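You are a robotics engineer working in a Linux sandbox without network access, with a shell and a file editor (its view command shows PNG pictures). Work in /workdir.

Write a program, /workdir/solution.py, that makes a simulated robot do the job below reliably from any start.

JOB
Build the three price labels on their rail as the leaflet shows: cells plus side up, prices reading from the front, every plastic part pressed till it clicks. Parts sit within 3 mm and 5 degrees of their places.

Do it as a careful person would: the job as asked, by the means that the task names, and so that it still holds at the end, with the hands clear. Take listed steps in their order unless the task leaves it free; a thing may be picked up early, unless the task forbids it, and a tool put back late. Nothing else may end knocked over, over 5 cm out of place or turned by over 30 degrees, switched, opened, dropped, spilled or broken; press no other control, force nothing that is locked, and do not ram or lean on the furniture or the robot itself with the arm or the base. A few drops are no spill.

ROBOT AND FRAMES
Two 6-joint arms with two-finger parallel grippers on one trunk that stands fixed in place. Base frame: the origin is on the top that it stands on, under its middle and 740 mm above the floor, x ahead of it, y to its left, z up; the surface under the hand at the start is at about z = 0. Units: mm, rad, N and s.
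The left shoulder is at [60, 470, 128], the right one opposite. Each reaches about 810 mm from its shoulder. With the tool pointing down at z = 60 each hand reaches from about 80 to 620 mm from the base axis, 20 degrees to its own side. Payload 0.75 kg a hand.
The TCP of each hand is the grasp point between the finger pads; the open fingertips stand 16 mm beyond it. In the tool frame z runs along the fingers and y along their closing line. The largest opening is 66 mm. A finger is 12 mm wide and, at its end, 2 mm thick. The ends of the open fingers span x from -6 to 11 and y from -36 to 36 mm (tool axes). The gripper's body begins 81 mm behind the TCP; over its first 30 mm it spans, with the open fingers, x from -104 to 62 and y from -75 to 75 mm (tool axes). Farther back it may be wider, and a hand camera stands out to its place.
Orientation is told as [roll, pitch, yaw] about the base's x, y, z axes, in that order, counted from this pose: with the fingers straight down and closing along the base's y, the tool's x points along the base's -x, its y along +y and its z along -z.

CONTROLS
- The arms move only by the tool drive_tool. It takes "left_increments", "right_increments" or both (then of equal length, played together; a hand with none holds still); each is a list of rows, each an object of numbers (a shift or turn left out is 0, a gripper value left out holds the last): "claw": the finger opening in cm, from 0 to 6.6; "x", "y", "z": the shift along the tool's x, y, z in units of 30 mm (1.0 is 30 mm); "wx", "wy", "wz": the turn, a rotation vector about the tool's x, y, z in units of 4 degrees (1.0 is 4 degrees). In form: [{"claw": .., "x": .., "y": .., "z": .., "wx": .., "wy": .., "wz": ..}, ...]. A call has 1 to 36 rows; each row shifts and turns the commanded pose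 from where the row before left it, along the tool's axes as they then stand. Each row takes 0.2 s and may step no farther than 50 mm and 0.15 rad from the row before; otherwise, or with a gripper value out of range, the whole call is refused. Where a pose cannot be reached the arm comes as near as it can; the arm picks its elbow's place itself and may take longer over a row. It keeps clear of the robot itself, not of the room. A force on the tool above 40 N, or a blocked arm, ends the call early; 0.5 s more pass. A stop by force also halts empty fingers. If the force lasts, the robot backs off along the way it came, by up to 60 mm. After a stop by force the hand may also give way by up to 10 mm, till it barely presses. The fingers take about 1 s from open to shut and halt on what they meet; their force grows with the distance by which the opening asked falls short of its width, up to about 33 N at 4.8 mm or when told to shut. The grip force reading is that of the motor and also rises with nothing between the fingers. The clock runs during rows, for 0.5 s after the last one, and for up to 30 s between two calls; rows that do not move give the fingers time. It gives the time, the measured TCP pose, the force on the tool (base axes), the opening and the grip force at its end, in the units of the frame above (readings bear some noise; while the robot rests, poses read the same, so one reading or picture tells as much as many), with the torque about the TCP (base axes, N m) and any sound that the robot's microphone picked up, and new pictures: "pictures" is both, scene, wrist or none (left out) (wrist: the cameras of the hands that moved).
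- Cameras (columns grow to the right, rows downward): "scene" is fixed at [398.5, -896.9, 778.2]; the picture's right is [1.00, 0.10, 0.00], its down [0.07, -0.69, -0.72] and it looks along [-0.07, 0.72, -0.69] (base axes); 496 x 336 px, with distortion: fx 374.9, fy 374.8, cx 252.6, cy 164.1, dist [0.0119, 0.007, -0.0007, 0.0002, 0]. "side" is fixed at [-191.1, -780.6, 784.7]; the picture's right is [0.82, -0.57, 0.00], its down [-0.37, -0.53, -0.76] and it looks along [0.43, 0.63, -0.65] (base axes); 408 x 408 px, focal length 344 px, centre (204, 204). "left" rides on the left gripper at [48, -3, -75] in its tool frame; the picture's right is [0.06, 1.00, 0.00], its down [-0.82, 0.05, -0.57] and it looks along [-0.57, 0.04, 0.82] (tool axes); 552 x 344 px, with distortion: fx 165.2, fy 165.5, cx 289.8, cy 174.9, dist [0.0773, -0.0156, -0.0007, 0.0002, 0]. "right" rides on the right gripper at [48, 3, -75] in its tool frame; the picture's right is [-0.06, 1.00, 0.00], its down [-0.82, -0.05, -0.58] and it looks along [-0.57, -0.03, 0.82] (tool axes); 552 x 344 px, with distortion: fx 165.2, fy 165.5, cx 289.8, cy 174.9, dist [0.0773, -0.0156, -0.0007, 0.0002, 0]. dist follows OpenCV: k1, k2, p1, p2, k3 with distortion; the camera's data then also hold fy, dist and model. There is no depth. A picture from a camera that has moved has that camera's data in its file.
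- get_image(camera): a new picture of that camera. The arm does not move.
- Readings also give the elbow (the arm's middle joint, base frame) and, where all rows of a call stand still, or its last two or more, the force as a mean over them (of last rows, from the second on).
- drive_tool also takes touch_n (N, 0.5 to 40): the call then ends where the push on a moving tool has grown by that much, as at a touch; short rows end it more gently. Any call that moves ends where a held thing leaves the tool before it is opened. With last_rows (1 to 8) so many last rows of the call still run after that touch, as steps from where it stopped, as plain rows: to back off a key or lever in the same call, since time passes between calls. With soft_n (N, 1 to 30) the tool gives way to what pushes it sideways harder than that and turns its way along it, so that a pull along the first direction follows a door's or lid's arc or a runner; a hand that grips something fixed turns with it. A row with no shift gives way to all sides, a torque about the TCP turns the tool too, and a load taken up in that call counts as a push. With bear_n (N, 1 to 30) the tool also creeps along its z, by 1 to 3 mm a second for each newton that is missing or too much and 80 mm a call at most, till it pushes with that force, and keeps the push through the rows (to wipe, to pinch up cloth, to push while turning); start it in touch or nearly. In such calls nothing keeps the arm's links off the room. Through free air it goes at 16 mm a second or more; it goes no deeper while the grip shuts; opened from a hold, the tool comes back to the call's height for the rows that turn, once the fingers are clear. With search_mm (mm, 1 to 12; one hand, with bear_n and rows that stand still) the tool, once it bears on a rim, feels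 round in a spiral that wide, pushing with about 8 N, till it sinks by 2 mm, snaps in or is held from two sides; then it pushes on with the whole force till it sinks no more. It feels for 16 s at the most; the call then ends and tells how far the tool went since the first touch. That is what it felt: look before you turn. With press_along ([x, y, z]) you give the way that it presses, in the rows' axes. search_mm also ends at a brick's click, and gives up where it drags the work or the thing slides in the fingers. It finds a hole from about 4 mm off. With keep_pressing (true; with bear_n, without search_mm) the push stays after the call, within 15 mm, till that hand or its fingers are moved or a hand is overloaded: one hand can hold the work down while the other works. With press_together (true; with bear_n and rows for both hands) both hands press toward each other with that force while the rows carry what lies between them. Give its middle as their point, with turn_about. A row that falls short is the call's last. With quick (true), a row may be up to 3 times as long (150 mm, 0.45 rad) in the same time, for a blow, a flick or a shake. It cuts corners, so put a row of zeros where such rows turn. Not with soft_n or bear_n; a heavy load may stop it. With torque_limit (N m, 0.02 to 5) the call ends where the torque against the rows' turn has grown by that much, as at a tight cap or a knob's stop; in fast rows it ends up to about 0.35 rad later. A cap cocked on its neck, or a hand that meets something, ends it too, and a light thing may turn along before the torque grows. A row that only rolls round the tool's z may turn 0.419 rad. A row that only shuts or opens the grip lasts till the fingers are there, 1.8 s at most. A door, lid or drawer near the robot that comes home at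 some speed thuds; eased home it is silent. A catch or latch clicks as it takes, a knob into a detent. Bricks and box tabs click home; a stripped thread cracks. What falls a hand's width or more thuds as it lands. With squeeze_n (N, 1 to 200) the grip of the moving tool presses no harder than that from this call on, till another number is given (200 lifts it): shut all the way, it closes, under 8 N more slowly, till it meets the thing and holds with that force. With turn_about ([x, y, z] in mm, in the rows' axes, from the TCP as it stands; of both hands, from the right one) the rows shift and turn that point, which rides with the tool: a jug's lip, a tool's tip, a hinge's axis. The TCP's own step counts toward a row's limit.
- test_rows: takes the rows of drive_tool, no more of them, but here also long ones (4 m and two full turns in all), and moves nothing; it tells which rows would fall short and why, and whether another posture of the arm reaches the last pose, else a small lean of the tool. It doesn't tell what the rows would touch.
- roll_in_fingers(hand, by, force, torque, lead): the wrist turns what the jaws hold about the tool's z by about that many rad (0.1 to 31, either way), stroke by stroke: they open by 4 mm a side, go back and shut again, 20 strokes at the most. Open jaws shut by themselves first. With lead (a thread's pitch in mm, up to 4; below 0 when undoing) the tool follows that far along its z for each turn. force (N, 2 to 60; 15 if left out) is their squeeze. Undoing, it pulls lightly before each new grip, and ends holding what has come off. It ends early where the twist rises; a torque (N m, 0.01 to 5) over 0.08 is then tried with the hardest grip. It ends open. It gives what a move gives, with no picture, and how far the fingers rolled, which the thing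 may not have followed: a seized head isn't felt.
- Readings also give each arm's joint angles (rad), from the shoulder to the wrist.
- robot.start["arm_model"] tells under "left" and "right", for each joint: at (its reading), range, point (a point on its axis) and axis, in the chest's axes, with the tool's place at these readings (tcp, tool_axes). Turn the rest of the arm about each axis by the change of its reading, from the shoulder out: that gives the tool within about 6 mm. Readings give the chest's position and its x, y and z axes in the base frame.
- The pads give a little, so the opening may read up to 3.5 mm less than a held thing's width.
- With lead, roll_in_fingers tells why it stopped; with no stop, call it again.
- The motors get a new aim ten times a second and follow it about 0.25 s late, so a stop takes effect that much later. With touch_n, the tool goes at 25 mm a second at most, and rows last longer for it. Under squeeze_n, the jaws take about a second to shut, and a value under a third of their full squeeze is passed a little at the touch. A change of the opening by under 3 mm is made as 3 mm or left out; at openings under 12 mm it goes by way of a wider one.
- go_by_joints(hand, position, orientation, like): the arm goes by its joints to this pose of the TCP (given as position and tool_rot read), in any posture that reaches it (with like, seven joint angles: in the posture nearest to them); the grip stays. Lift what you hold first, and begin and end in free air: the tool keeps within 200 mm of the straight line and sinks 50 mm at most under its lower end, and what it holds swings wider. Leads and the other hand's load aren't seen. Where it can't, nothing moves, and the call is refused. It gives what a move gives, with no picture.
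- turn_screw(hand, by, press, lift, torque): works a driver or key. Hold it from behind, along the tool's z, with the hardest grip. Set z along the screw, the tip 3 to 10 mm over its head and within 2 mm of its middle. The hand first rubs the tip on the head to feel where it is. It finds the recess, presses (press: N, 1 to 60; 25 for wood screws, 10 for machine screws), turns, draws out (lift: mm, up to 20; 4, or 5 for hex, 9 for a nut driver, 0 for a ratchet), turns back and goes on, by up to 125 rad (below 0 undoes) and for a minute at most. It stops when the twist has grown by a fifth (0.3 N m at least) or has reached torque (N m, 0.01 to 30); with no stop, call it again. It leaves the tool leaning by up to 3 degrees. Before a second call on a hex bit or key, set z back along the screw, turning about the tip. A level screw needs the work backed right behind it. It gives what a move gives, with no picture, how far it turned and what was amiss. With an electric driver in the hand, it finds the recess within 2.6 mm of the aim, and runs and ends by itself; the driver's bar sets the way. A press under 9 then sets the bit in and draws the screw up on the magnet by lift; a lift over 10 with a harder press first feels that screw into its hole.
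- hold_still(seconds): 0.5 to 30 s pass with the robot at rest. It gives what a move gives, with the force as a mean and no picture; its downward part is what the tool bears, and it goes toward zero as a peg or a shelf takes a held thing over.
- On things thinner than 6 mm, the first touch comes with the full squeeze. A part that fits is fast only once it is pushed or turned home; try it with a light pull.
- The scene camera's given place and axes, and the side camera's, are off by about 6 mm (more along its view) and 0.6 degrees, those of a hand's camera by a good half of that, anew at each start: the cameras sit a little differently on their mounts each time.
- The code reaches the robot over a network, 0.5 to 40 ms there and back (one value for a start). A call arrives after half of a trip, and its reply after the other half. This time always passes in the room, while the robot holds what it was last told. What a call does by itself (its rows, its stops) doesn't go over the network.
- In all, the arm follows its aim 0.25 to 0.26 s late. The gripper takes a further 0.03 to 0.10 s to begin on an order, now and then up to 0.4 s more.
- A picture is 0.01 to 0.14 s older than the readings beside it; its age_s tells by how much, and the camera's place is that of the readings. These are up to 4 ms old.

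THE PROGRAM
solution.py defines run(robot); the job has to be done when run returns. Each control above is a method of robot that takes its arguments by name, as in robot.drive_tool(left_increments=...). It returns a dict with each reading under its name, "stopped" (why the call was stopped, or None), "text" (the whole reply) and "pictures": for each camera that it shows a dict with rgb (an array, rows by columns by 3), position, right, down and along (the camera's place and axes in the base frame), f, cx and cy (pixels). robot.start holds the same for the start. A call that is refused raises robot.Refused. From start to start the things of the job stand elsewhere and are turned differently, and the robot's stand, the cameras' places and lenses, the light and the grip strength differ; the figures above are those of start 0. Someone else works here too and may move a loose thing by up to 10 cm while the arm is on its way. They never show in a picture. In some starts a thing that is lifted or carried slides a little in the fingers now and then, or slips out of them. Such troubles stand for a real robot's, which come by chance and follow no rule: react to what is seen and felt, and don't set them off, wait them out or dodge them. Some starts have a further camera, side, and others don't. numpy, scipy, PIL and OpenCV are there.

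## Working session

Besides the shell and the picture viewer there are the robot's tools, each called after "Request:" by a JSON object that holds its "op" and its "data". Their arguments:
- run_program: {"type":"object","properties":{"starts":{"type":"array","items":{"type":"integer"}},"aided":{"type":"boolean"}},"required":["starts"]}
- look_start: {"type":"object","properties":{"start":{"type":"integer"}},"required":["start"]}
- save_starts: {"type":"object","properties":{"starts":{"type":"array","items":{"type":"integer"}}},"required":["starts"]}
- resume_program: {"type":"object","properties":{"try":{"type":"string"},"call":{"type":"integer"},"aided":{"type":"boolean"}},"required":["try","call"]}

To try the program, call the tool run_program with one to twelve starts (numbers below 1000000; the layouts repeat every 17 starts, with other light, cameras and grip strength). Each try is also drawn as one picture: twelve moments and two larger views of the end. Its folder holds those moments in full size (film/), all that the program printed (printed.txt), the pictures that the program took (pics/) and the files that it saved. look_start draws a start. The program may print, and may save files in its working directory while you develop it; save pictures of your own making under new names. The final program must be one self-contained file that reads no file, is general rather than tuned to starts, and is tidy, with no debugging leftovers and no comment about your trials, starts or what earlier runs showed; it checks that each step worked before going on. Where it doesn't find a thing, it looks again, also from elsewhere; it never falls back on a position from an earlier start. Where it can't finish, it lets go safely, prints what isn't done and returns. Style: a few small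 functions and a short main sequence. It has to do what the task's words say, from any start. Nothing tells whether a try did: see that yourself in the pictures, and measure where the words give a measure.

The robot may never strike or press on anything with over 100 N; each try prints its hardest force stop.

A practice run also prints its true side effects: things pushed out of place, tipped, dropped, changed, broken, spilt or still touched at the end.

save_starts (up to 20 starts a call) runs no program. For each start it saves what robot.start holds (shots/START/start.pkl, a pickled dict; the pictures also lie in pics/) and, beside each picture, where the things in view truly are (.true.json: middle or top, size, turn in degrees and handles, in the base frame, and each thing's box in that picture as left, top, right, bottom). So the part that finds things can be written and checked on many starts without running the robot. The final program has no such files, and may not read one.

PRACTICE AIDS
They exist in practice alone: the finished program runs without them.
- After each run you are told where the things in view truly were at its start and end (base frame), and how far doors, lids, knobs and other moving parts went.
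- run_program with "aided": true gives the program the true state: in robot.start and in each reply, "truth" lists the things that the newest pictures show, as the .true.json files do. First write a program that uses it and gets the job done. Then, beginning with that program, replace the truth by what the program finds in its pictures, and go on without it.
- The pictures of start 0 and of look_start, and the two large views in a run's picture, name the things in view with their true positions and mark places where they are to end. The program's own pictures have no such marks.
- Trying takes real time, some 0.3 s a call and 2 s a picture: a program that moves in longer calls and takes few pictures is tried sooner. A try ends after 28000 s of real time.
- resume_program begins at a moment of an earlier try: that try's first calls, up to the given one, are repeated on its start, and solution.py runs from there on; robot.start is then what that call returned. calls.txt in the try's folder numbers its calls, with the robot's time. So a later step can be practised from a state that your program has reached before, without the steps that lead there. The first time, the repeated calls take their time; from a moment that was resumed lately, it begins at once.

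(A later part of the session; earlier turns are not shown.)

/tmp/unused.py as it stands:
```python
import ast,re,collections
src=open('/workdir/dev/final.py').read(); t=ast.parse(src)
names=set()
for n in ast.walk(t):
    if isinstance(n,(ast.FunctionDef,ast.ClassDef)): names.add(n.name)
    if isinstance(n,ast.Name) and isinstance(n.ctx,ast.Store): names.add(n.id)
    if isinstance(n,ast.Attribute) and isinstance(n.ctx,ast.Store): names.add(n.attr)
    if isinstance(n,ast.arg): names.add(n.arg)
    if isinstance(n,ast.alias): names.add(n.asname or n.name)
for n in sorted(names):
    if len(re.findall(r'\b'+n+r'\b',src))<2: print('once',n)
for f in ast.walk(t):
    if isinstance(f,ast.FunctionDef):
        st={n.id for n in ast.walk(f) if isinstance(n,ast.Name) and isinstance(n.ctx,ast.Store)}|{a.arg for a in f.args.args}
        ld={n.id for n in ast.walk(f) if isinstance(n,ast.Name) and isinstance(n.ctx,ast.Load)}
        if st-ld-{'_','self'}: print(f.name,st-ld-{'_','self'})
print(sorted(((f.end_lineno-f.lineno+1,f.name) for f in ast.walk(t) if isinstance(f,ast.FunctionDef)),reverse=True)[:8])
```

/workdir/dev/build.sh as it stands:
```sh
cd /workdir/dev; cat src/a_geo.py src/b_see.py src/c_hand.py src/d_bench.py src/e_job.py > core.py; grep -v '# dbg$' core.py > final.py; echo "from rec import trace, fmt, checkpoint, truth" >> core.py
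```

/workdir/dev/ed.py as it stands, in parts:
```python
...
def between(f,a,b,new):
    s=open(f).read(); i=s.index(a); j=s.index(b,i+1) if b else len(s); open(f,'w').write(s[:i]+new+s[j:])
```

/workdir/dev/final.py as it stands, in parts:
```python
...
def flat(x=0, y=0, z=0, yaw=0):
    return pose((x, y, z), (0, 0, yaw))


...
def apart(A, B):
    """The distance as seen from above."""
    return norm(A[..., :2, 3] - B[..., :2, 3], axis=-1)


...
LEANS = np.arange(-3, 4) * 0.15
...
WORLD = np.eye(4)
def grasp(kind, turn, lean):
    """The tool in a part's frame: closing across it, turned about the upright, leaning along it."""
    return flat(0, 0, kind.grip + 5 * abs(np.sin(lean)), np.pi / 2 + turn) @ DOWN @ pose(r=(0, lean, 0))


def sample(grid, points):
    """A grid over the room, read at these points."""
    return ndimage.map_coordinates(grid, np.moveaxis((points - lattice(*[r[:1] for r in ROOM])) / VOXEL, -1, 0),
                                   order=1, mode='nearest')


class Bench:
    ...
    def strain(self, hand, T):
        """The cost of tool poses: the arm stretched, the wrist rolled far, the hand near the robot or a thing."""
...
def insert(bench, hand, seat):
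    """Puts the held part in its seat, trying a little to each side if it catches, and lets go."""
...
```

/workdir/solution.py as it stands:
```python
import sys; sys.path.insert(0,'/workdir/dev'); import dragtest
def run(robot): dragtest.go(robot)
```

```bash
cd /workdir && cat dev/src/a_geo.py dev/dragtest.py dev/ed.py
```

```text
"""Builds three price labels on their rail, with two arms and their hand cameras.

Places are 4x4 poses in the rail's frame (mm): x across the rail and away from the robot, y along
it to the left, z up from the table. A part's frame is the same, with its origin under its middle.
The tool's frame has its origin between the fingertips.

The arms are soft and their readings are off, so each part and the rail are measured from close by,
by fitting their edges, and the last millimetres are gone by feel.
"""
from collections import namedtuple
from contextlib import suppress
from itertools import product

import cv2
import numpy as np
from numpy.linalg import inv, norm
from scipy import ndimage
from scipy.optimize import least_squares
from scipy.spatial.transform import Rotation


# ---------------------------------------------------------------- poses

def pose(p=(0, 0, 0), r=(0, 0, 0)):
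    """The pose with position p and rotation vector r; both may be stacks."""
    p, r = np.broadcast_arrays(np.array(p, float), np.array(r, float))
    T = np.zeros(p.shape[:-1] + (4, 4))
    T[..., :3, :3] = Rotation.from_rotvec(r.reshape(-1, 3).copy()).as_matrix().reshape(p.shape + (3,))
    T[..., :3, 3], T[..., 3, 3] = p, 1
    return T


def flat(x=0, y=0, z=0, yaw=0):
    return pose((x, y, z), (0, 0, yaw))


def above(T, height):
    return flat(z=height) @ T


def level(T):
    """The pose without its tilt."""
    return flat(*T[:3, 3], np.arctan2(T[1, 0], T[0, 0]))


def frame(axes, p=(0, 0, 0)):
    return pose(p, Rotation.from_matrix(np.transpose(axes)).as_rotvec())


def gap(A, B):
    """The shift and the turn from A to B, in A's axes."""
    D = inv(A) @ B
    turn = Rotation.from_matrix(D[..., :3, :3].reshape(-1, 3, 3)).as_rotvec()
    return np.concatenate([D[..., :3, 3], turn.reshape(D.shape[:-2] + (3,))], -1)


def apply(T, points):
    return points @ np.swapaxes(T[..., :3, :3], -1, -2) + T[..., None, :3, 3]


def apart(A, B):
    """The distance as seen from above."""
    return norm(A[..., :2, 3] - B[..., :2, 3], axis=-1)


def lattice(*axes):
    """All the points that take one value from each axis."""
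    return np.stack(np.meshgrid(*axes, indexing='ij'), -1).reshape(-1, len(axes)).astype(float)


# ---------------------------------------------------------------- shapes

# Points on a thing's edges, the edges' directions there, and the boxes that hide what is behind them.
Shape = namedtuple('Shape', 'points tangents boxes')
# grip: the fingertips' height over the part's foot; yaws: the turns to try when fitting it to a patch
# of its colour; turns: those that leave it alike; skews: the ways to take it off its middle or askew.
Kind = namedtuple('Kind', 'name colour shape size grip yaws turns skews')


def box(width, length, low, high, x=0, y=0):
    return np.array([[x - width / 2, y - length / 2, low], [x + width / 2, y + length / 2, high]])


def line(a, b, step=3):
    a, b = np.array(a, float), np.array(b, float)
    n = max(2, int(norm(b - a) / step))
    return np.linspace(a, b, n + 2)[1:-1], np.tile((b - a) / norm(b - a), (n, 1))


def arc(radius, z, y=0, middle=0, span=2 * np.pi, n=16):
    a = middle + span * ((np.arange(n) + 0.5) / n - 0.5)
    return (np.c_[radius * np.cos(a), y + radius * np.sin(a), np.full(n, z)],
            np.c_[-np.sin(a), np.cos(a), np.zeros(n)])


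def outline(b, step=3):
    corners = np.unique(lattice(*b.T), axis=0)
    return [line(p, q, step) for p, q in product(corners, corners) if (p <= q).all() and (p < q).sum() == 1]


def shape(boxes, marks=(), step=3):
    """The edges of a solid made of boxes, and those of the marks on it."""
    edges = list(marks)
    for P, T in (edge for b in boxes for edge in outline(b, step)):
        around = [P + 0.05 * d for d in lattice(*[[0] if t else [-1, 1] for t in T[0]])]
        filled = sum(np.any([((b[0] < Q) & (Q < b[1])).all(1) for b in boxes], 0) for Q in around)
        edges.append((P[filled % 2 == 1], T[filled % 2 == 1]))
    return Shape(*map(np.vstack, zip(*edges)), list(boxes))


def ring(kind, margin, z):
    """Points round a part."""
    return np.vstack([P for P, _ in outline(box(*np.add(kind.size[:2], 2 * margin), z, z), 5)])


def assembly(parts):
    """One shape from several that are shifted but not turned."""
    return Shape(np.vstack([part.points + T[:3, 3] for T, part in parts]),
                 np.vstack([part.tangents for _, part in parts]),
                 [b + T[:3, 3] for T, part in parts for b in part.boxes])


SLOTS = {'blue': 100, 'pink': 0, 'orange': -100}
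STRIP_X, BAR_TOP, POST_Y = -36.3, 21.2, 169.1
WELL_Y, BACK_CHANNEL, BACK_FLOOR, BACK_SEAT = 16.5, 6.5, 12.4, 12.9
RAIL = shape([box(79.5, 389.3, 0, 4.4, -5), box(29.5, 360, 4.4, BAR_TOP)]
             + [box(22.4, 7.9, BAR_TOP, 24.9, 0, y) for y in (-150, -50, 50, 150)]
             + [box(18.7, 10.9, BAR_TOP, 28.8, 0, y) for y in (-POST_Y, POST_Y)],
             [e for y in SLOTS.values() for e in outline(box(11, 80, 4.4, 4.4, STRIP_X, y), 4)], 4)
BACK = shape([box(49.5, 89.8, BACK_CHANNEL, BACK_FLOOR)]
             + [box(9, 89.8, 0, BACK_CHANNEL, x) for x in (-20.25, 20.25)]
             + [box(42.7, 5.8, BACK_FLOOR, 17.7, 0, y) for y in (-38.4, 38.4)],
             [arc(5.9, BACK_FLOOR + 0.3, y) for y in (-WELL_Y, WELL_Y)]
             + [arc(r, 16.1, y, a, 1.3, 7) for r, y, a in product((13.6, 15.6), (-WELL_Y, WELL_Y), (-1.57, 1.57))])
DISPLAY = shape([box(49.4, 89.7, 0, 10.5)], outline(box(34.1, 72, 11, 11, 0.3)) + [line((9, -34, 11), (9, 34, 11))])
CAP = shape([box(29.6, 21, 0, 17)], step=2)
CELL = Shape(*arc(11.82, 5, n=48), [box(16, 16, 0, 5)])

SHIFTS = [flat(y=shift) for shift in (0, -28, 28)]
ASKEW = [flat(yaw=twist) for twist in (0, -0.3, 0.3)]
ALL_ROUND = [flat(yaw=i * np.pi / 8) for i in range(-3, 5)]
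BACKS = {c: Kind(c + ' back', c, BACK, (50, 90, BACK_FLOOR), 2, [0], [0, np.pi], SHIFTS) for c in SLOTS}
DISPLAYS = {c: Kind(c + ' display', c, DISPLAY, (50, 90, 11), 2.2, [0, np.pi], [0], SHIFTS) for c in SLOTS}
END_CAP = Kind('end cap', 'black', CAP, (30, 22, 17), 6, np.arange(6) * np.pi / 6, [0, np.pi], ASKEW)
COIN_CELL = Kind('cell', 'white', CELL, (24, 24, 5), 1.1, [0], [0], ALL_ROUND)
KINDS = [*BACKS.values(), *DISPLAYS.values(), END_CAP, COIN_CELL]
"""dev only: pushes a back and a display into awkward places, then does the backs and takes that display"""
import sys,numpy as np
sys.path.insert(0,'/workdir/dev')
import core,stub
from core import *
def true(hand,kind):
    r=hand.drive([hand.aim],pictures='wrist'); nm=kind.name.split()
    return [(x['centre'],x['yaw'],x['tilt']) for x in r.get('truth',[]) if nm[0] in x['name'] and nm[-1] in x['name']]
def spoil(bench,kind,T,mode):
    """carries the part to a tangential place, then drags it toward the foot (or against another part)"""
    hand=min(bench.hands,key=lambda h:norm(h.arm(T@DOWN)[:2])); sh=apply(hand.base(),hand.shoulder[None])[0]
    spots0=bench.spots
    x,y,yaw=lattice(range(-300,200,10),range(-620,621,10),[0]).T
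    a=np.arctan2(y-sh[1],x-sh[0]); r=np.hypot(x-sh[0],y-sh[1])
    P=np.concatenate([pose(np.c_[x,y,0*x],np.outer(a+k,(0,0,1)))[(r>205)&(r<220)] for k in (0,np.pi)])
    P=P[sample(bench.free*1.0,apply(P,FOOTPRINT)).min(-1)>0.9]
    bench.note(kind,T); best=None
    for turn in (0,np.pi):
        hold=grasp(kind,turn,0); c=bench.strain(hand,P@hold)+bench.strain(hand,T@hold)
        if best is None or c.min()<best[0]: best=c.min(),hold,P[c.argmin()]
    _,hold,S=best
    bench.travel(hand,hand.in_reach(above(T@hold,60))); T=sight(bench,hand,kind,T)
    hand.straight(hand.in_reach(above(T@hold,24))); T=sight(bench,hand,kind,T); grab(hand,kind,T,hold); bench.note(kind,T); check_hold(bench,hand)
    set_down(bench,hand,S); bench.note(kind,S)
    d=sh[:2]-S[:2,3]; shift=flat(*d*(1-mode/norm(d)))
    touches=np.array([flat(x,0,kind.size[2]-kind.grip)@grasp(kind,t,l) for x in (-15,15) for t in np.arange(12)*np.pi/6 for l in (-.45,.45,.55)])
    k=(bench.strain(hand,S@touches)+bench.strain(hand,shift@S@touches)).argmin()
    bench.plan_drag=lambda kind,T:(hand,touches[k],shift)
    try: U=drag(bench,kind,S)
    finally: del bench.plan_drag
    print('SPOILT: %s'%kind.name,true(hand,kind)); bench.note(kind,S,[U])
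def run(robot):
    bench=Bench(robot)
    for hand in bench.hands: bench.park(hand)
    bench.survey(None)
    for kinds,dist in ((KINDS[:3],140),(KINDS[3:6],146)):
        d,i,T=min(((abs(330-min(norm(h.arm(T@DOWN)[:2]) for h in bench.hands)),i,T) for i,k in enumerate(kinds) for T in bench.leads[k.name][:1]),key=lambda x:x[0])
        kind=kinds[i]; back=flat(0,SLOTS[kind.colour],BAR_TOP-BACK_CHANNEL)
        try: spoil(bench,kind,T,dist)
        except Trouble as e: print('SPOIL FAILED: ',e); recover(bench)
        if kind.shape is DISPLAY and not any(s is BACK and apart(U,back)<5 for U,s in bench.built): install(bench,BACKS[kind.colour],back)
        print('RESULT: %s'%kind.name,install(bench,kind,back if kind.shape is BACK else above(back,BACK_SEAT)))
    bench.park(bench.active)
def go(robot):
    core.run=run; stub.go(robot)
A,B,C,D,E=['/workdir/dev/src/%s.py'%n for n in 'a_geo b_see c_hand d_bench e_job'.split()]
def sub(f,a,b):
    s=open(f).read(); assert s.count(a)==1,(f,a,s.count(a)); open(f,'w').write(s.replace(a,b))
def between(f,a,b,new):
    s=open(f).read(); i=s.index(a); j=s.index(b,i+1) if b else len(s); open(f,'w').write(s[:i]+new+s[j:])
```

```bash
cd /workdir && cat > /tmp/e6.py <<'EOF'
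import sys; sys.path.insert(0,'/workdir/dev')
from ed import *
between(D,"        shifts = shifts[(its_own","        for i, j, k in zip(*np.unravel_index(np.argsort(total, None)[:200:10]",
'''        clear = (its_own | (sample(self.free * 1.0, footprints) > 0.9)).all(-1) & (apart(shifts, WORLD) > 30)
        holds = np.array([grasp(kind, turn, lean) for turn, lean in product(np.arange(12) * np.pi / 6, LEANS)])
        grips = np.array([grasp(kind, turn, lean) for turn, lean in product((0, np.pi), LEANS)])
        touches = np.array([flat(x, 0, kind.size[2] - kind.grip) @ hold for x in (0, -15, 15) for hold in holds])
        after, variety = shifts[:, None] @ T, np.random.default_rng(self.surveys).random(len(touches))
        total = np.array([self.strain(hand, T @ touches) + self.strain(hand, after @ touches)
                          + self.strain(hand, after @ grips).min(1, keepdims=True) for hand in self.hands])
        total += np.where(clear, apart(shifts, WORLD) / 50, 100)[:, None] + abs(touches[:, 0, 3]) / 10 + variety
''')
EOF
python /tmp/e6.py && sh dev/build.sh && python /tmp/unused.py; awk 'length>120' dev/final.py; sed -n '/def plan_drag/,/raise Trouble/p' dev/final.py; cat dev/stub.py
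```

```text
[(29, 'plan'), (24, 'take'), (21, 'tamp'), (21, 'fit'), (20, 'solve'), (19, 'settle'), (19, 'scan'), (19, 'install')]
    def plan_drag(self, kind, T):
        """The hand and its pose on a part's top, and a shift over free table after which the part can be taken."""
        shifts = pose(lattice(range(-80, 81, 20), range(-80, 81, 20), [0]))
        footprints = apply(shifts @ T, FOOTPRINT)
        its_own = (abs(apply(inv(T), footprints)[..., :2]) < (45, 65)).all(-1)
        clear = (its_own | (sample(self.free * 1.0, footprints) > 0.9)).all(-1) & (apart(shifts, WORLD) > 30)
        holds = np.array([grasp(kind, turn, lean) for turn, lean in product(np.arange(12) * np.pi / 6, LEANS)])
        grips = np.array([grasp(kind, turn, lean) for turn, lean in product((0, np.pi), LEANS)])
        touches = np.array([flat(x, 0, kind.size[2] - kind.grip) @ hold for x in (0, -15, 15) for hold in holds])
        after, variety = shifts[:, None] @ T, np.random.default_rng(self.surveys).random(len(touches))
        total = np.array([self.strain(hand, T @ touches) + self.strain(hand, after @ touches)
                          + self.strain(hand, after @ grips).min(1, keepdims=True) for hand in self.hands])
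        total += np.where(clear, apart(shifts, WORLD) / 50, 100)[:, None] + abs(touches[:, 0, 3]) / 10 + variety
        for i, j, k in zip(*np.unravel_index(np.argsort(total, None)[:200:10], total.shape)):
            hand, touch = self.hands[i], T @ touches[k]
            if total[i, j, k] < 100 and self.can_work(hand, touch) and self.can_work(hand, shifts[j] @ touch):
                return hand, touches[k], shifts[j]
        raise Trouble('it is out of reach')
import sys,contextlib,traceback,time
sys.path.insert(0,'/workdir/dev')
import core
from rec import *
def go(robot,resume=None,step=0):
    R=Rec(robot); R.step=step; R.bench=None; t=time.process_time()
    if resume: R.bench=restore(R,*resume)[0]; R.start=R.first
    with open('out.txt','w',buffering=1) as f, contextlib.redirect_stdout(f):
        try: core.run(R); res='end'
        except Exception: traceback.print_exc(file=f); res='CRASH '+traceback.format_exc()[-200:]
        finally: R.save()
    print(res,'cpu %.0f'%(time.process_time()-t),[l.strip()[:70] for l in open('out.txt') if l[0].isalpha() and ': ' in l and 'SURVEY' not in l][:8])
```

Request:
{"op": "run_program", "data": {"starts": [102,115,118,112], "aided": true}}

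```text
start 102: the program ran to its end; ended at 622 s after 506 calls; force stops 0; side effects: none; picture: runs/047_start102/film.png
truly, at the start (base frame, mm): coin cell middle [250.0, 18.0, 19.0], turned -94.0 degrees; coin cell middle [247.0, -38.0, 19.0], turned -69.0 degrees; coin cell middle [243.0, -94.0, 19.0], turned -69.0 degrees; coin cell middle [239.0, -150.0, 19.0], turned -44.0 degrees; coin cell middle [236.0, -206.0, 19.0], turned -44.0 degrees; coin cell middle [232.0, -262.0, 19.0], turned -19.0 degrees; blue label back middle [130.0, 102.0, 9.0], turned -127.0 degrees; blue price display middle [547.0, -460.0, 6.0], turned -169.0 degrees; pink label back middle [453.0, 68.0, 9.0], turned 15.0 degrees; pink price display middle [462.0, -181.0, 6.0], turned -144.0 degrees; orange label back middle [259.0, 148.0, 9.0], turned 112.0 degrees; orange price display middle [293.0, -373.0, 6.0], turned 179.0 degrees; black end cap middle [434.0, 222.0, 9.0], turned 145.0 degrees; black end cap middle [438.0, -303.0, 9.0], turned -175.0 degrees; cell holder middle [241.0, -122.0, 8.0], turned -94.0 degrees; price rail leaflet middle [630.0, -122.0, 133.0], turned -90.0 degrees
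truly, at the end (base frame, mm): coin cell middle [250.0, 18.0, 19.0], turned -94.0 degrees; coin cell middle [247.0, -38.0, 19.0], turned -69.0 degrees; coin cell middle [243.0, -94.0, 19.0], turned -69.0 degrees; coin cell middle [239.0, -150.0, 19.0], turned -44.0 degrees; coin cell middle [236.0, -206.0, 19.0], turned -44.0 degrees; coin cell middle [232.0, -262.0, 19.0], turned -19.0 degrees; blue label back middle [330.0, -10.0, 24.0], turned -90.0 degrees; blue price display middle [547.0, -460.0, 6.0], turned -169.0 degrees; pink label back middle [453.0, 68.0, 9.0], turned 15.0 degrees; pink price display middle [462.0, -181.0, 6.0], turned -144.0 degrees; orange label back middle [330.0, -210.0, 24.0], turned 90.0 degrees; orange price display middle [330.0, -210.0, 34.0], turned -90.0 degrees; black end cap middle [434.0, 222.0, 9.0], turned 145.0 degrees; black end cap middle [438.0, -303.0, 9.0], turned -175.0 degrees; purple spout cap middle [285.0, 435.0, 7.0], turned -90.0 degrees; green banded wipes roll middle [390.0, 435.0, 51.0], turned -90.0 degrees
end cpu 27 ['SPOILT: blue back [([176.0, 373.0, 9.0], -129.0, 0)]', 'RESULT: blue back True', 'SPOILT: orange display [([215.0, -498.0, 6.0], -102.0, 0)]', 'RESULT: orange display True']

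start 115: the program ran to its end; ended at 510 s after 480 calls; force stops 0; side effects: none; picture: runs/047_start115/film.png
truly, at the start (base frame, mm): coin cell middle [126.0, 112.0, 19.0], turned -68.0 degrees; coin cell middle [147.0, 60.0, 19.0], turned -43.0 degrees; coin cell middle [167.0, 8.0, 19.0], turned -43.0 degrees; coin cell middle [188.0, -44.0, 19.0], turned -18.0 degrees; coin cell middle [209.0, -96.0, 19.0], turned -18.0 degrees; coin cell middle [230.0, -148.0, 19.0], turned 7.0 degrees; blue label back middle [456.0, 315.0, 9.0], turned 147.0 degrees; blue price display middle [328.0, -423.0, 6.0], turned 41.0 degrees; pink label back middle [134.0, 267.0, 9.0], turned -157.0 degrees; pink price display middle [232.0, -297.0, 6.0], turned 35.0 degrees; orange label back middle [464.0, 135.0, 9.0], turned -119.0 degrees; orange price display middle [452.0, -177.0, 6.0], turned -2.0 degrees; black end cap middle [67.0, 166.0, 9.0], turned -11.0 degrees; black end cap middle [568.0, -352.0, 9.0], turned 55.0 degrees; cell holder middle [178.0, -18.0, 8.0], turned -68.0 degrees; price rail leaflet middle [626.0, -6.0, 133.0], turned -91.0 degrees
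truly, at the end (base frame, mm): coin cell middle [126.0, 112.0, 19.0], turned -68.0 degrees; coin cell middle [147.0, 60.0, 19.0], turned -43.0 degrees; coin cell middle [167.0, 8.0, 19.0], turned -43.0 degrees; coin cell middle [188.0, -44.0, 19.0], turned -18.0 degrees; coin cell middle [209.0, -96.0, 19.0], turned -18.0 degrees; coin cell middle [230.0, -148.0, 19.0], turned 7.0 degrees; blue label back middle [330.0, 90.0, 24.0], turned -90.0 degrees; blue price display middle [330.0, 90.0, 34.0], turned -90.0 degrees; pink label back middle [134.0, 267.0, 9.0], turned -157.0 degrees; pink price display middle [232.0, -297.0, 6.0], turned 35.0 degrees; orange label back middle [464.0, 135.0, 9.0], turned -119.0 degrees; orange price display middle [452.0, -177.0, 6.0], turned -2.0 degrees; black end cap middle [67.0, 166.0, 9.0], turned -11.0 degrees; black end cap middle [568.0, -352.0, 9.0], turned 55.0 degrees; purple spout cap middle [285.0, 535.0, 7.0], turned -90.0 degrees; green banded wipes roll middle [390.0, 535.0, 51.0], turned -90.0 degrees
end cpu 23 ['SPOILT: blue back [([203.0, 427.0, 9.0], 75.0, 0)]', 'blue back: it is not as it was last seen', 'RESULT: blue back True', 'SPOILT: blue display [([111.0, -319.0, 6.0], 162.0, 0)]', 'RESULT: blue display True']

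start 118: the program ran to its end; ended at 851 s after 722 calls; force stops 0; side effects: none; picture: runs/047_start118/film.png
truly, at the start (base frame, mm): coin cell middle [233.0, 180.0, 19.0], turned -103.0 degrees; coin cell middle [221.0, 125.0, 19.0], turned -78.0 degrees; coin cell middle [209.0, 70.0, 19.0], turned -78.0 degrees; coin cell middle [197.0, 16.0, 19.0], turned -53.0 degrees; coin cell middle [184.0, -39.0, 19.0], turned -53.0 degrees; coin cell middle [172.0, -94.0, 19.0], turned -28.0 degrees; blue label back middle [367.0, 463.0, 9.0], turned 44.0 degrees; blue price display middle [434.0, -60.0, 6.0], turned -30.0 degrees; pink label back middle [453.0, 170.0, 9.0], turned 79.0 degrees; pink price display middle [277.0, -370.0, 6.0], turned -174.0 degrees; orange label back middle [382.0, 344.0, 9.0], turned 163.0 degrees; orange price display middle [496.0, -233.0, 6.0], turned 170.0 degrees; black end cap middle [210.0, 278.0, 9.0], turned -23.0 degrees; black end cap middle [71.0, -86.0, 9.0], turned 133.0 degrees; cell holder middle [203.0, 43.0, 8.0], turned -103.0 degrees; price rail leaflet middle [612.0, 94.0, 133.0], turned -93.0 degrees
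truly, at the end (base frame, mm): coin cell middle [233.0, 180.0, 19.0], turned -103.0 degrees; coin cell middle [221.0, 125.0, 19.0], turned -78.0 degrees; coin cell middle [209.0, 70.0, 19.0], turned -78.0 degrees; coin cell middle [197.0, 16.0, 19.0], turned -53.0 degrees; coin cell middle [184.0, -39.0, 19.0], turned -53.0 degrees; coin cell middle [172.0, -94.0, 19.0], turned -28.0 degrees; blue label back middle [330.0, 140.0, 24.0], turned 90.0 degrees; blue price display middle [434.0, -60.0, 6.0], turned -30.0 degrees; pink label back middle [330.0, 40.0, 24.0], turned -90.0 degrees; pink price display middle [330.0, 40.0, 34.0], turned -90.0 degrees; orange label back middle [382.0, 344.0, 9.0], turned 163.0 degrees; orange price display middle [496.0, -233.0, 6.0], turned 170.0 degrees; black end cap middle [210.0, 278.0, 9.0], turned -23.0 degrees; black end cap middle [71.0, -86.0, 9.0], turned 133.0 degrees; purple spout cap middle [285.0, 585.0, 7.0], turned -90.0 degrees; green banded wipes roll middle [390.0, 585.0, 51.0], turned -90.0 degrees
end cpu 84 ['SPOILT: blue back [([184.0, 393.0, 9.0], 61.0, 0)]', 'blue back: it is not as it was last seen', 'blue back: it is not as it was last seen', 'RESULT: blue back True', 'SPOILT: pink display [([156.0, -343.0, 6.0], -38.0, 0)]', 'RESULT: pink display True']

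start 112: the program ran to its end; ended at 496 s after 408 calls; force stops 0; side effects: none; picture: runs/047_start112/film.png
truly, at the start (base frame, mm): coin cell middle [173.0, 38.0, 19.0], turned -72.0 degrees; coin cell middle [190.0, -15.0, 19.0], turned -47.0 degrees; coin cell middle [208.0, -68.0, 19.0], turned -47.0 degrees; coin cell middle [225.0, -122.0, 19.0], turned -22.0 degrees; coin cell middle [242.0, -175.0, 19.0], turned -22.0 degrees; coin cell middle [259.0, -228.0, 19.0], turned 3.0 degrees; blue label back middle [438.0, 112.0, 9.0], turned -78.0 degrees; blue price display middle [262.0, -459.0, 6.0], turned 43.0 degrees; pink label back middle [203.0, 310.0, 9.0], turned 26.0 degrees; pink price display middle [342.0, -332.0, 6.0], turned 165.0 degrees; orange label back middle [560.0, 250.0, 9.0], turned -120.0 degrees; orange price display middle [560.0, -344.0, 6.0], turned 84.0 degrees; black end cap middle [389.0, 308.0, 9.0], turned 104.0 degrees; black end cap middle [409.0, -18.0, 9.0], turned -36.0 degrees; cell holder middle [216.0, -95.0, 8.0], turned -72.0 degrees; price rail leaflet middle [608.0, -42.0, 133.0], turned -91.0 degrees
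truly, at the end (base frame, mm): coin cell middle [173.0, 38.0, 19.0], turned -72.0 degrees; coin cell middle [190.0, -15.0, 19.0], turned -47.0 degrees; coin cell middle [208.0, -68.0, 19.0], turned -47.0 degrees; coin cell middle [225.0, -122.0, 19.0], turned -22.0 degrees; coin cell middle [242.0, -175.0, 19.0], turned -22.0 degrees; coin cell middle [259.0, -228.0, 19.0], turned 3.0 degrees; blue label back middle [438.0, 112.0, 9.0], turned -78.0 degrees; blue price display middle [262.0, -459.0, 6.0], turned 43.0 degrees; pink label back middle [330.0, -10.0, 24.0], turned -90.0 degrees; pink price display middle [330.0, -10.0, 34.0], turned -90.0 degrees; orange label back middle [560.0, 250.0, 9.0], turned -120.0 degrees; orange price display middle [560.0, -344.0, 6.0], turned 84.0 degrees; black end cap middle [389.0, 308.0, 9.0], turned 104.0 degrees; black end cap middle [409.0, -18.0, 9.0], turned -36.0 degrees; green banded wipes roll middle [390.0, 535.0, 51.0], turned -90.0 degrees; purple spout cap middle [285.0, 535.0, 7.0], turned -90.0 degrees
end cpu 22 ['SPOILT: pink back [([214.0, 441.0, 9.0], -103.0, 0)]', 'RESULT: pink back True', 'SPOILT: pink display [([187.0, -385.0, 6.0], 122.0, 0)]', 'RESULT: pink display True']
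```

```bash
cd /workdir && for s in 102 115 118 112; do echo "== $s"; grep -E '^(SPOILT|RESULT|SURVEY|[a-z ]+: )|drag|touched|drawn|plan |untracked' runs/047_start$s/out.txt | cut -c1-170; done
```

```text
== 102
SURVEY {'blue back': [[-199.0, 212.0, -0.0]], 'pink back': [[123.0, 178.0, -2.0]], 'orange back': [[-70.0, 258.0, -0.0]], 'blue display': [[214.0, -350.0, 1.0]], 'pink di
  touched [ 1.02 -0.16 -0.23 -0.15  0.92 -0.  ] [-2.9, 2.1, 16.2]
  drawn [-9.09  0.37 -5.98 -0.07 -1.44 -0.19] [7.6, -5.1, 25.0]
SPOILT: blue back [([176.0, 373.0, 9.0], -129.0, 0)]
  drag blue back left 1 3 6 [ 40. -60.] 3.4
  untracked [-7.72 -0.1   0.51  0.1  -0.06 -0.74] 0.55 True
  touched [ 1.12  0.17 -0.97 -0.01  0.85  0.02] [-0.8, 1.7, 12.0]
  drawn [ 5.74  3.3   1.35 -0.24  1.45 -0.19] [-4.2, 5.2, 15.4]
  plan blue back left [ 0.   -0.15] [0. 0.] seat 1.4
  untracked [ 5.27  1.94  1.3  -0.39 -1.92 -0.29] 0.51 True
RESULT: blue back True
  touched [ 0.51  0.31 -0.56 -0.07  1.62 -0.09] [-2.8, 0.5, 18.1]
  drawn [-7.39  0.34 -5.22 -0.28 -0.64  0.02] [5.8, 0.0, 24.0]
SPOILT: orange display [([215.0, -498.0, 6.0], -102.0, 0)]
  plan orange back left [3.14 0.  ] [0. 0.] [-180.  100.] 5.6
  plan orange back right [0. 0.] [0. 0.] seat 0.1
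  drag orange display right 0 9 6 [60.  0.] 2.8
  untracked [ 1.14 -0.42  0.09 -0.01  0.15 -0.24] 0.67 False
  touched [ 1.07 -0.02 -0.17 -0.    1.36 -0.15] [-8.7, 2.4, 27.5]
  drawn [ 4.68 -1.94  1.43  0.12  2.12  0.13] [-7.4, -1.3, 21.5]
  plan orange display right [0. 0.] [0. 0.] seat 0.4
RESULT: orange display True
== 115
SURVEY {'blue back': [[126.0, 325.0, -1.0]], 'pink back': [[-196.0, 276.0, -0.0]], 'orange back': [[135.0, 145.0, -2.0]], 'blue display': [[-4.0, -415.0, -2.0]], 'pink di
  touched [ 1.32 -0.25 -0.45  0.25  1.59 -0.  ] [-3.3, 0.6, 18.2]
  drawn [-8.31  0.37 -6.67  0.36 -0.46 -0.11] [6.1, -0.1, 23.9]
SPOILT: blue back [([203.0, 427.0, 9.0], 75.0, 0)]
  drag blue back left 2 9 6 [ 60. -40.] 4.1
  untracked [ 0.22  0.54  0.13  0.02 -0.11 -0.17] 0.5 False
  touched [ 0.19 -0.64 -0.95 -0.02  1.29  0.18] [-1.5, -0.8, 20.9]
  drawn [-1.33 -0.32  5.63 -0.08  1.41  0.04] [-1.1, 0.3, 0.2]
  plan blue back left [3.14 0.  ] [0. 0.] seat 0.3
  untracked [-2.56 -1.03  1.09 -0.45  1.95  0.13] 0.11 False
blue back: it is not as it was last seen
  drag blue back left 0 8 6 [ 40. -20.] 1.8
  touched [ 3.14 -0.35 -3.79  0.18  0.81 -0.03] [-4.3, 0.5, 27.6]
  drawn [ 7.84 -2.11 -1.74  0.3   1.74 -0.2 ] [-4.6, 0.2, 18.6]
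  plan blue back left [0. 0.] [0. 0.] seat 0.5
RESULT: blue back True
  touched [ 1.47  0.3  -1.18 -0.32  1.68 -0.  ] [-1.9, -2.8, 21.2]
  drawn [-7.72  0.81 -5.99 -0.54 -0.24  0.09] [2.8, 5.8, 19.9]
SPOILT: blue display [([111.0, -319.0, 6.0], 162.0, 0)]
  drag blue display right 0 3 6 [20. 60.] 3.6
  untracked [-2.27 -0.66  0.29 -0.01 -0.02 -0.22] 0.6 False
  touched [ 1.53  0.33 -1.    0.03  1.02 -0.07] [-2.1, -3.0, 21.4]
  drawn [ 7.08 -0.17  1.49  0.02  2.27 -0.  ] [-0.8, -6.8, 18.4]
  plan blue display right [ 0.   -0.45] [0. 0.] seat 5.6
RESULT: blue display True
== 118
SURVEY {'blue back': [[36.0, 420.0, -2.0]], 'pink back': [[120.0, 128.0, -0.0]], 'orange back': [[50.0, 301.0, -2.0]], 'blue display': [[104.0, -98.0, 1.0]], 'pink displa
  touched [ 1.86 -0.51 -1.21 -0.19  0.94 -0.1 ] [-6.1, 3.0, 22.9]
  drawn [-6.    0.32 -5.15 -0.36 -0.75 -0.25] [4.9, -1.5, 20.8]
SPOILT: blue back [([184.0, 393.0, 9.0], 61.0, 0)]
  drag blue back left 1 3 6 [ 60. -40.] 3.6
  touched [ 0.76 -0.06 -0.81 -0.12  1.24 -0.08] [-1.6, 1.4, 20.2]
  drawn [-0.92  0.42  4.93 -0.27  1.17 -0.21] [-0.7, 1.2, 1.1]
  plan blue back left [0. 0.] [0. 0.] seat 0.4
  untracked [ 4.06  3.32  0.06 -0.05  0.14 -0.64] 0.18 False
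blue back: it is not as it was last seen
SURVEY {'blue back': [[-136.0, 346.0, -1.0]], 'pink back': [[123.0, 129.0, -1.0]], 'orange back': [[50.0, 301.0, -1.0]], 'blue display': [[104.0, -101.0, -0.0]], 'pink di
  drag blue back left 0 9 5 [ 40. -20.] 1.7
  touched [ 0.4   0.36 -0.98 -0.17  1.89 -0.05] [-1.6, 1.2, 22.0]
  drawn [ 4.45 -0.36  0.43 -0.15  2.86 -0.  ] [-6.6, 3.7, 19.1]
  plan blue back left [3.14 0.  ] [0. 0.] seat 0.8
  untracked [-4.25  0.72 -0.26  0.37 -0.12  2.54] 0.39 False
blue back: it is not as it was last seen
SURVEY {'blue back': [[-115.0, 339.0, 1.0]], 'pink back': [[124.0, 132.0, 0.0]], 'orange back': [[51.0, 304.0, -2.0]], 'blue display': [[103.0, -101.0, 1.0]], 'pink displ
  plan blue back left [3.14 0.45] [-28.   0.] [-220.  225.] 14.1
  plan blue back left [3.14 0.15] [0. 0.] seat 0.7
RESULT: blue back True
  touched [ 0.69 -0.15 -0.06  0.08  1.25  0.03] [-1.5, -0.8, 16.0]
  drawn [-8.84 -0.45 -5.56  0.08 -0.84 -0.09] [3.3, 4.5, 24.2]
SPOILT: pink display [([156.0, -343.0, 6.0], -38.0, 0)]
  plan pink back left [3.14 0.  ] [0. 0.] seat 4.3
  drag pink display right 0 9 6 [20. 60.] 2.7
  untracked [ 1.97 -0.06  0.49  0.04  0.14 -0.31] 0.68 False
  touched [ 0.78 -0.34 -0.53  0.03  1.34 -0.17] [-0.2, -2.5, 15.3]
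  drawn [ 4.5  -2.3   1.07  0.14  2.2  -0.02] [-3.1, -7.3, 19.5]
  plan pink display right [ 0.  -0.3] [0. 0.] seat 2.9
RESULT: pink display True
== 112
SURVEY {'blue back': [[108.0, 122.0, -0.0]], 'pink back': [[-126.0, 320.0, 1.0]], 'orange back': [[243.0, 264.0, 0.0]], 'blue display': [[-67.0, -448.0, -1.0]], 'pink dis
  touched [ 1.16  0.27 -1.04 -0.02  1.42 -0.06] [-2.3, 0.3, 18.3]
  drawn [-8.    0.64 -5.79 -0.01 -0.28 -0.05] [5.8, 0.7, 23.2]
SPOILT: pink back [([214.0, 441.0, 9.0], -103.0, 0)]
  drag pink back left 0 9 6 [ 60. -40.] 3.7
  untracked [ 3.2   1.07 -0.03 -0.37  0.05  0.21] 0.63 False
  touched [ 2.61  0.24 -4.19  0.09  0.53 -0.09] [-2.7, 1.1, 16.4]
  drawn [ 5.99  4.13 -2.59 -0.22  1.29 -0.21] [-5.4, 2.5, 17.2]
  plan pink back left [ 3.14 -0.15] [0. 0.] seat 1.3
  untracked [-5.03 -1.98  0.65 -0.66  0.53  0.62] 0.56 False
RESULT: pink back True
  touched [ 1.33  0.17 -0.31 -0.15  0.93  0.06] [-3.3, -3.7, 21.5]
  drawn [-5.87 -0.23 -4.78 -0.23 -0.68  0.12] [4.7, 1.1, 20.4]
SPOILT: pink display [([187.0, -385.0, 6.0], 122.0, 0)]
  drag pink display right 0 3 6 [60. 20.] 2.7
  touched [ 0.52 -0.7  -0.47  0.09  1.16 -0.  ] [-0.5, -3.6, 20.2]
  drawn [ 5.04  2.44  1.83 -0.1   2.3  -0.09] [-6.4, -2.6, 18.2]
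  plan pink display right [ 0.   -0.15] [0. 0.] seat 1.0
RESULT: pink display True
```

```bash
cd /workdir && cp dev/final.py solution.py && cp dev/final.py dev/sol_048.py && rm -rf dev/src_048 && cp -r dev/src dev/src_048 && grep -n "dbg\|trace(\|truth\|checkpoint\|fmt(" solution.py; python -c "import ast;ast.parse(open('solution.py').read())" && wc -l solution.py
```

```text
1206 solution.py
```

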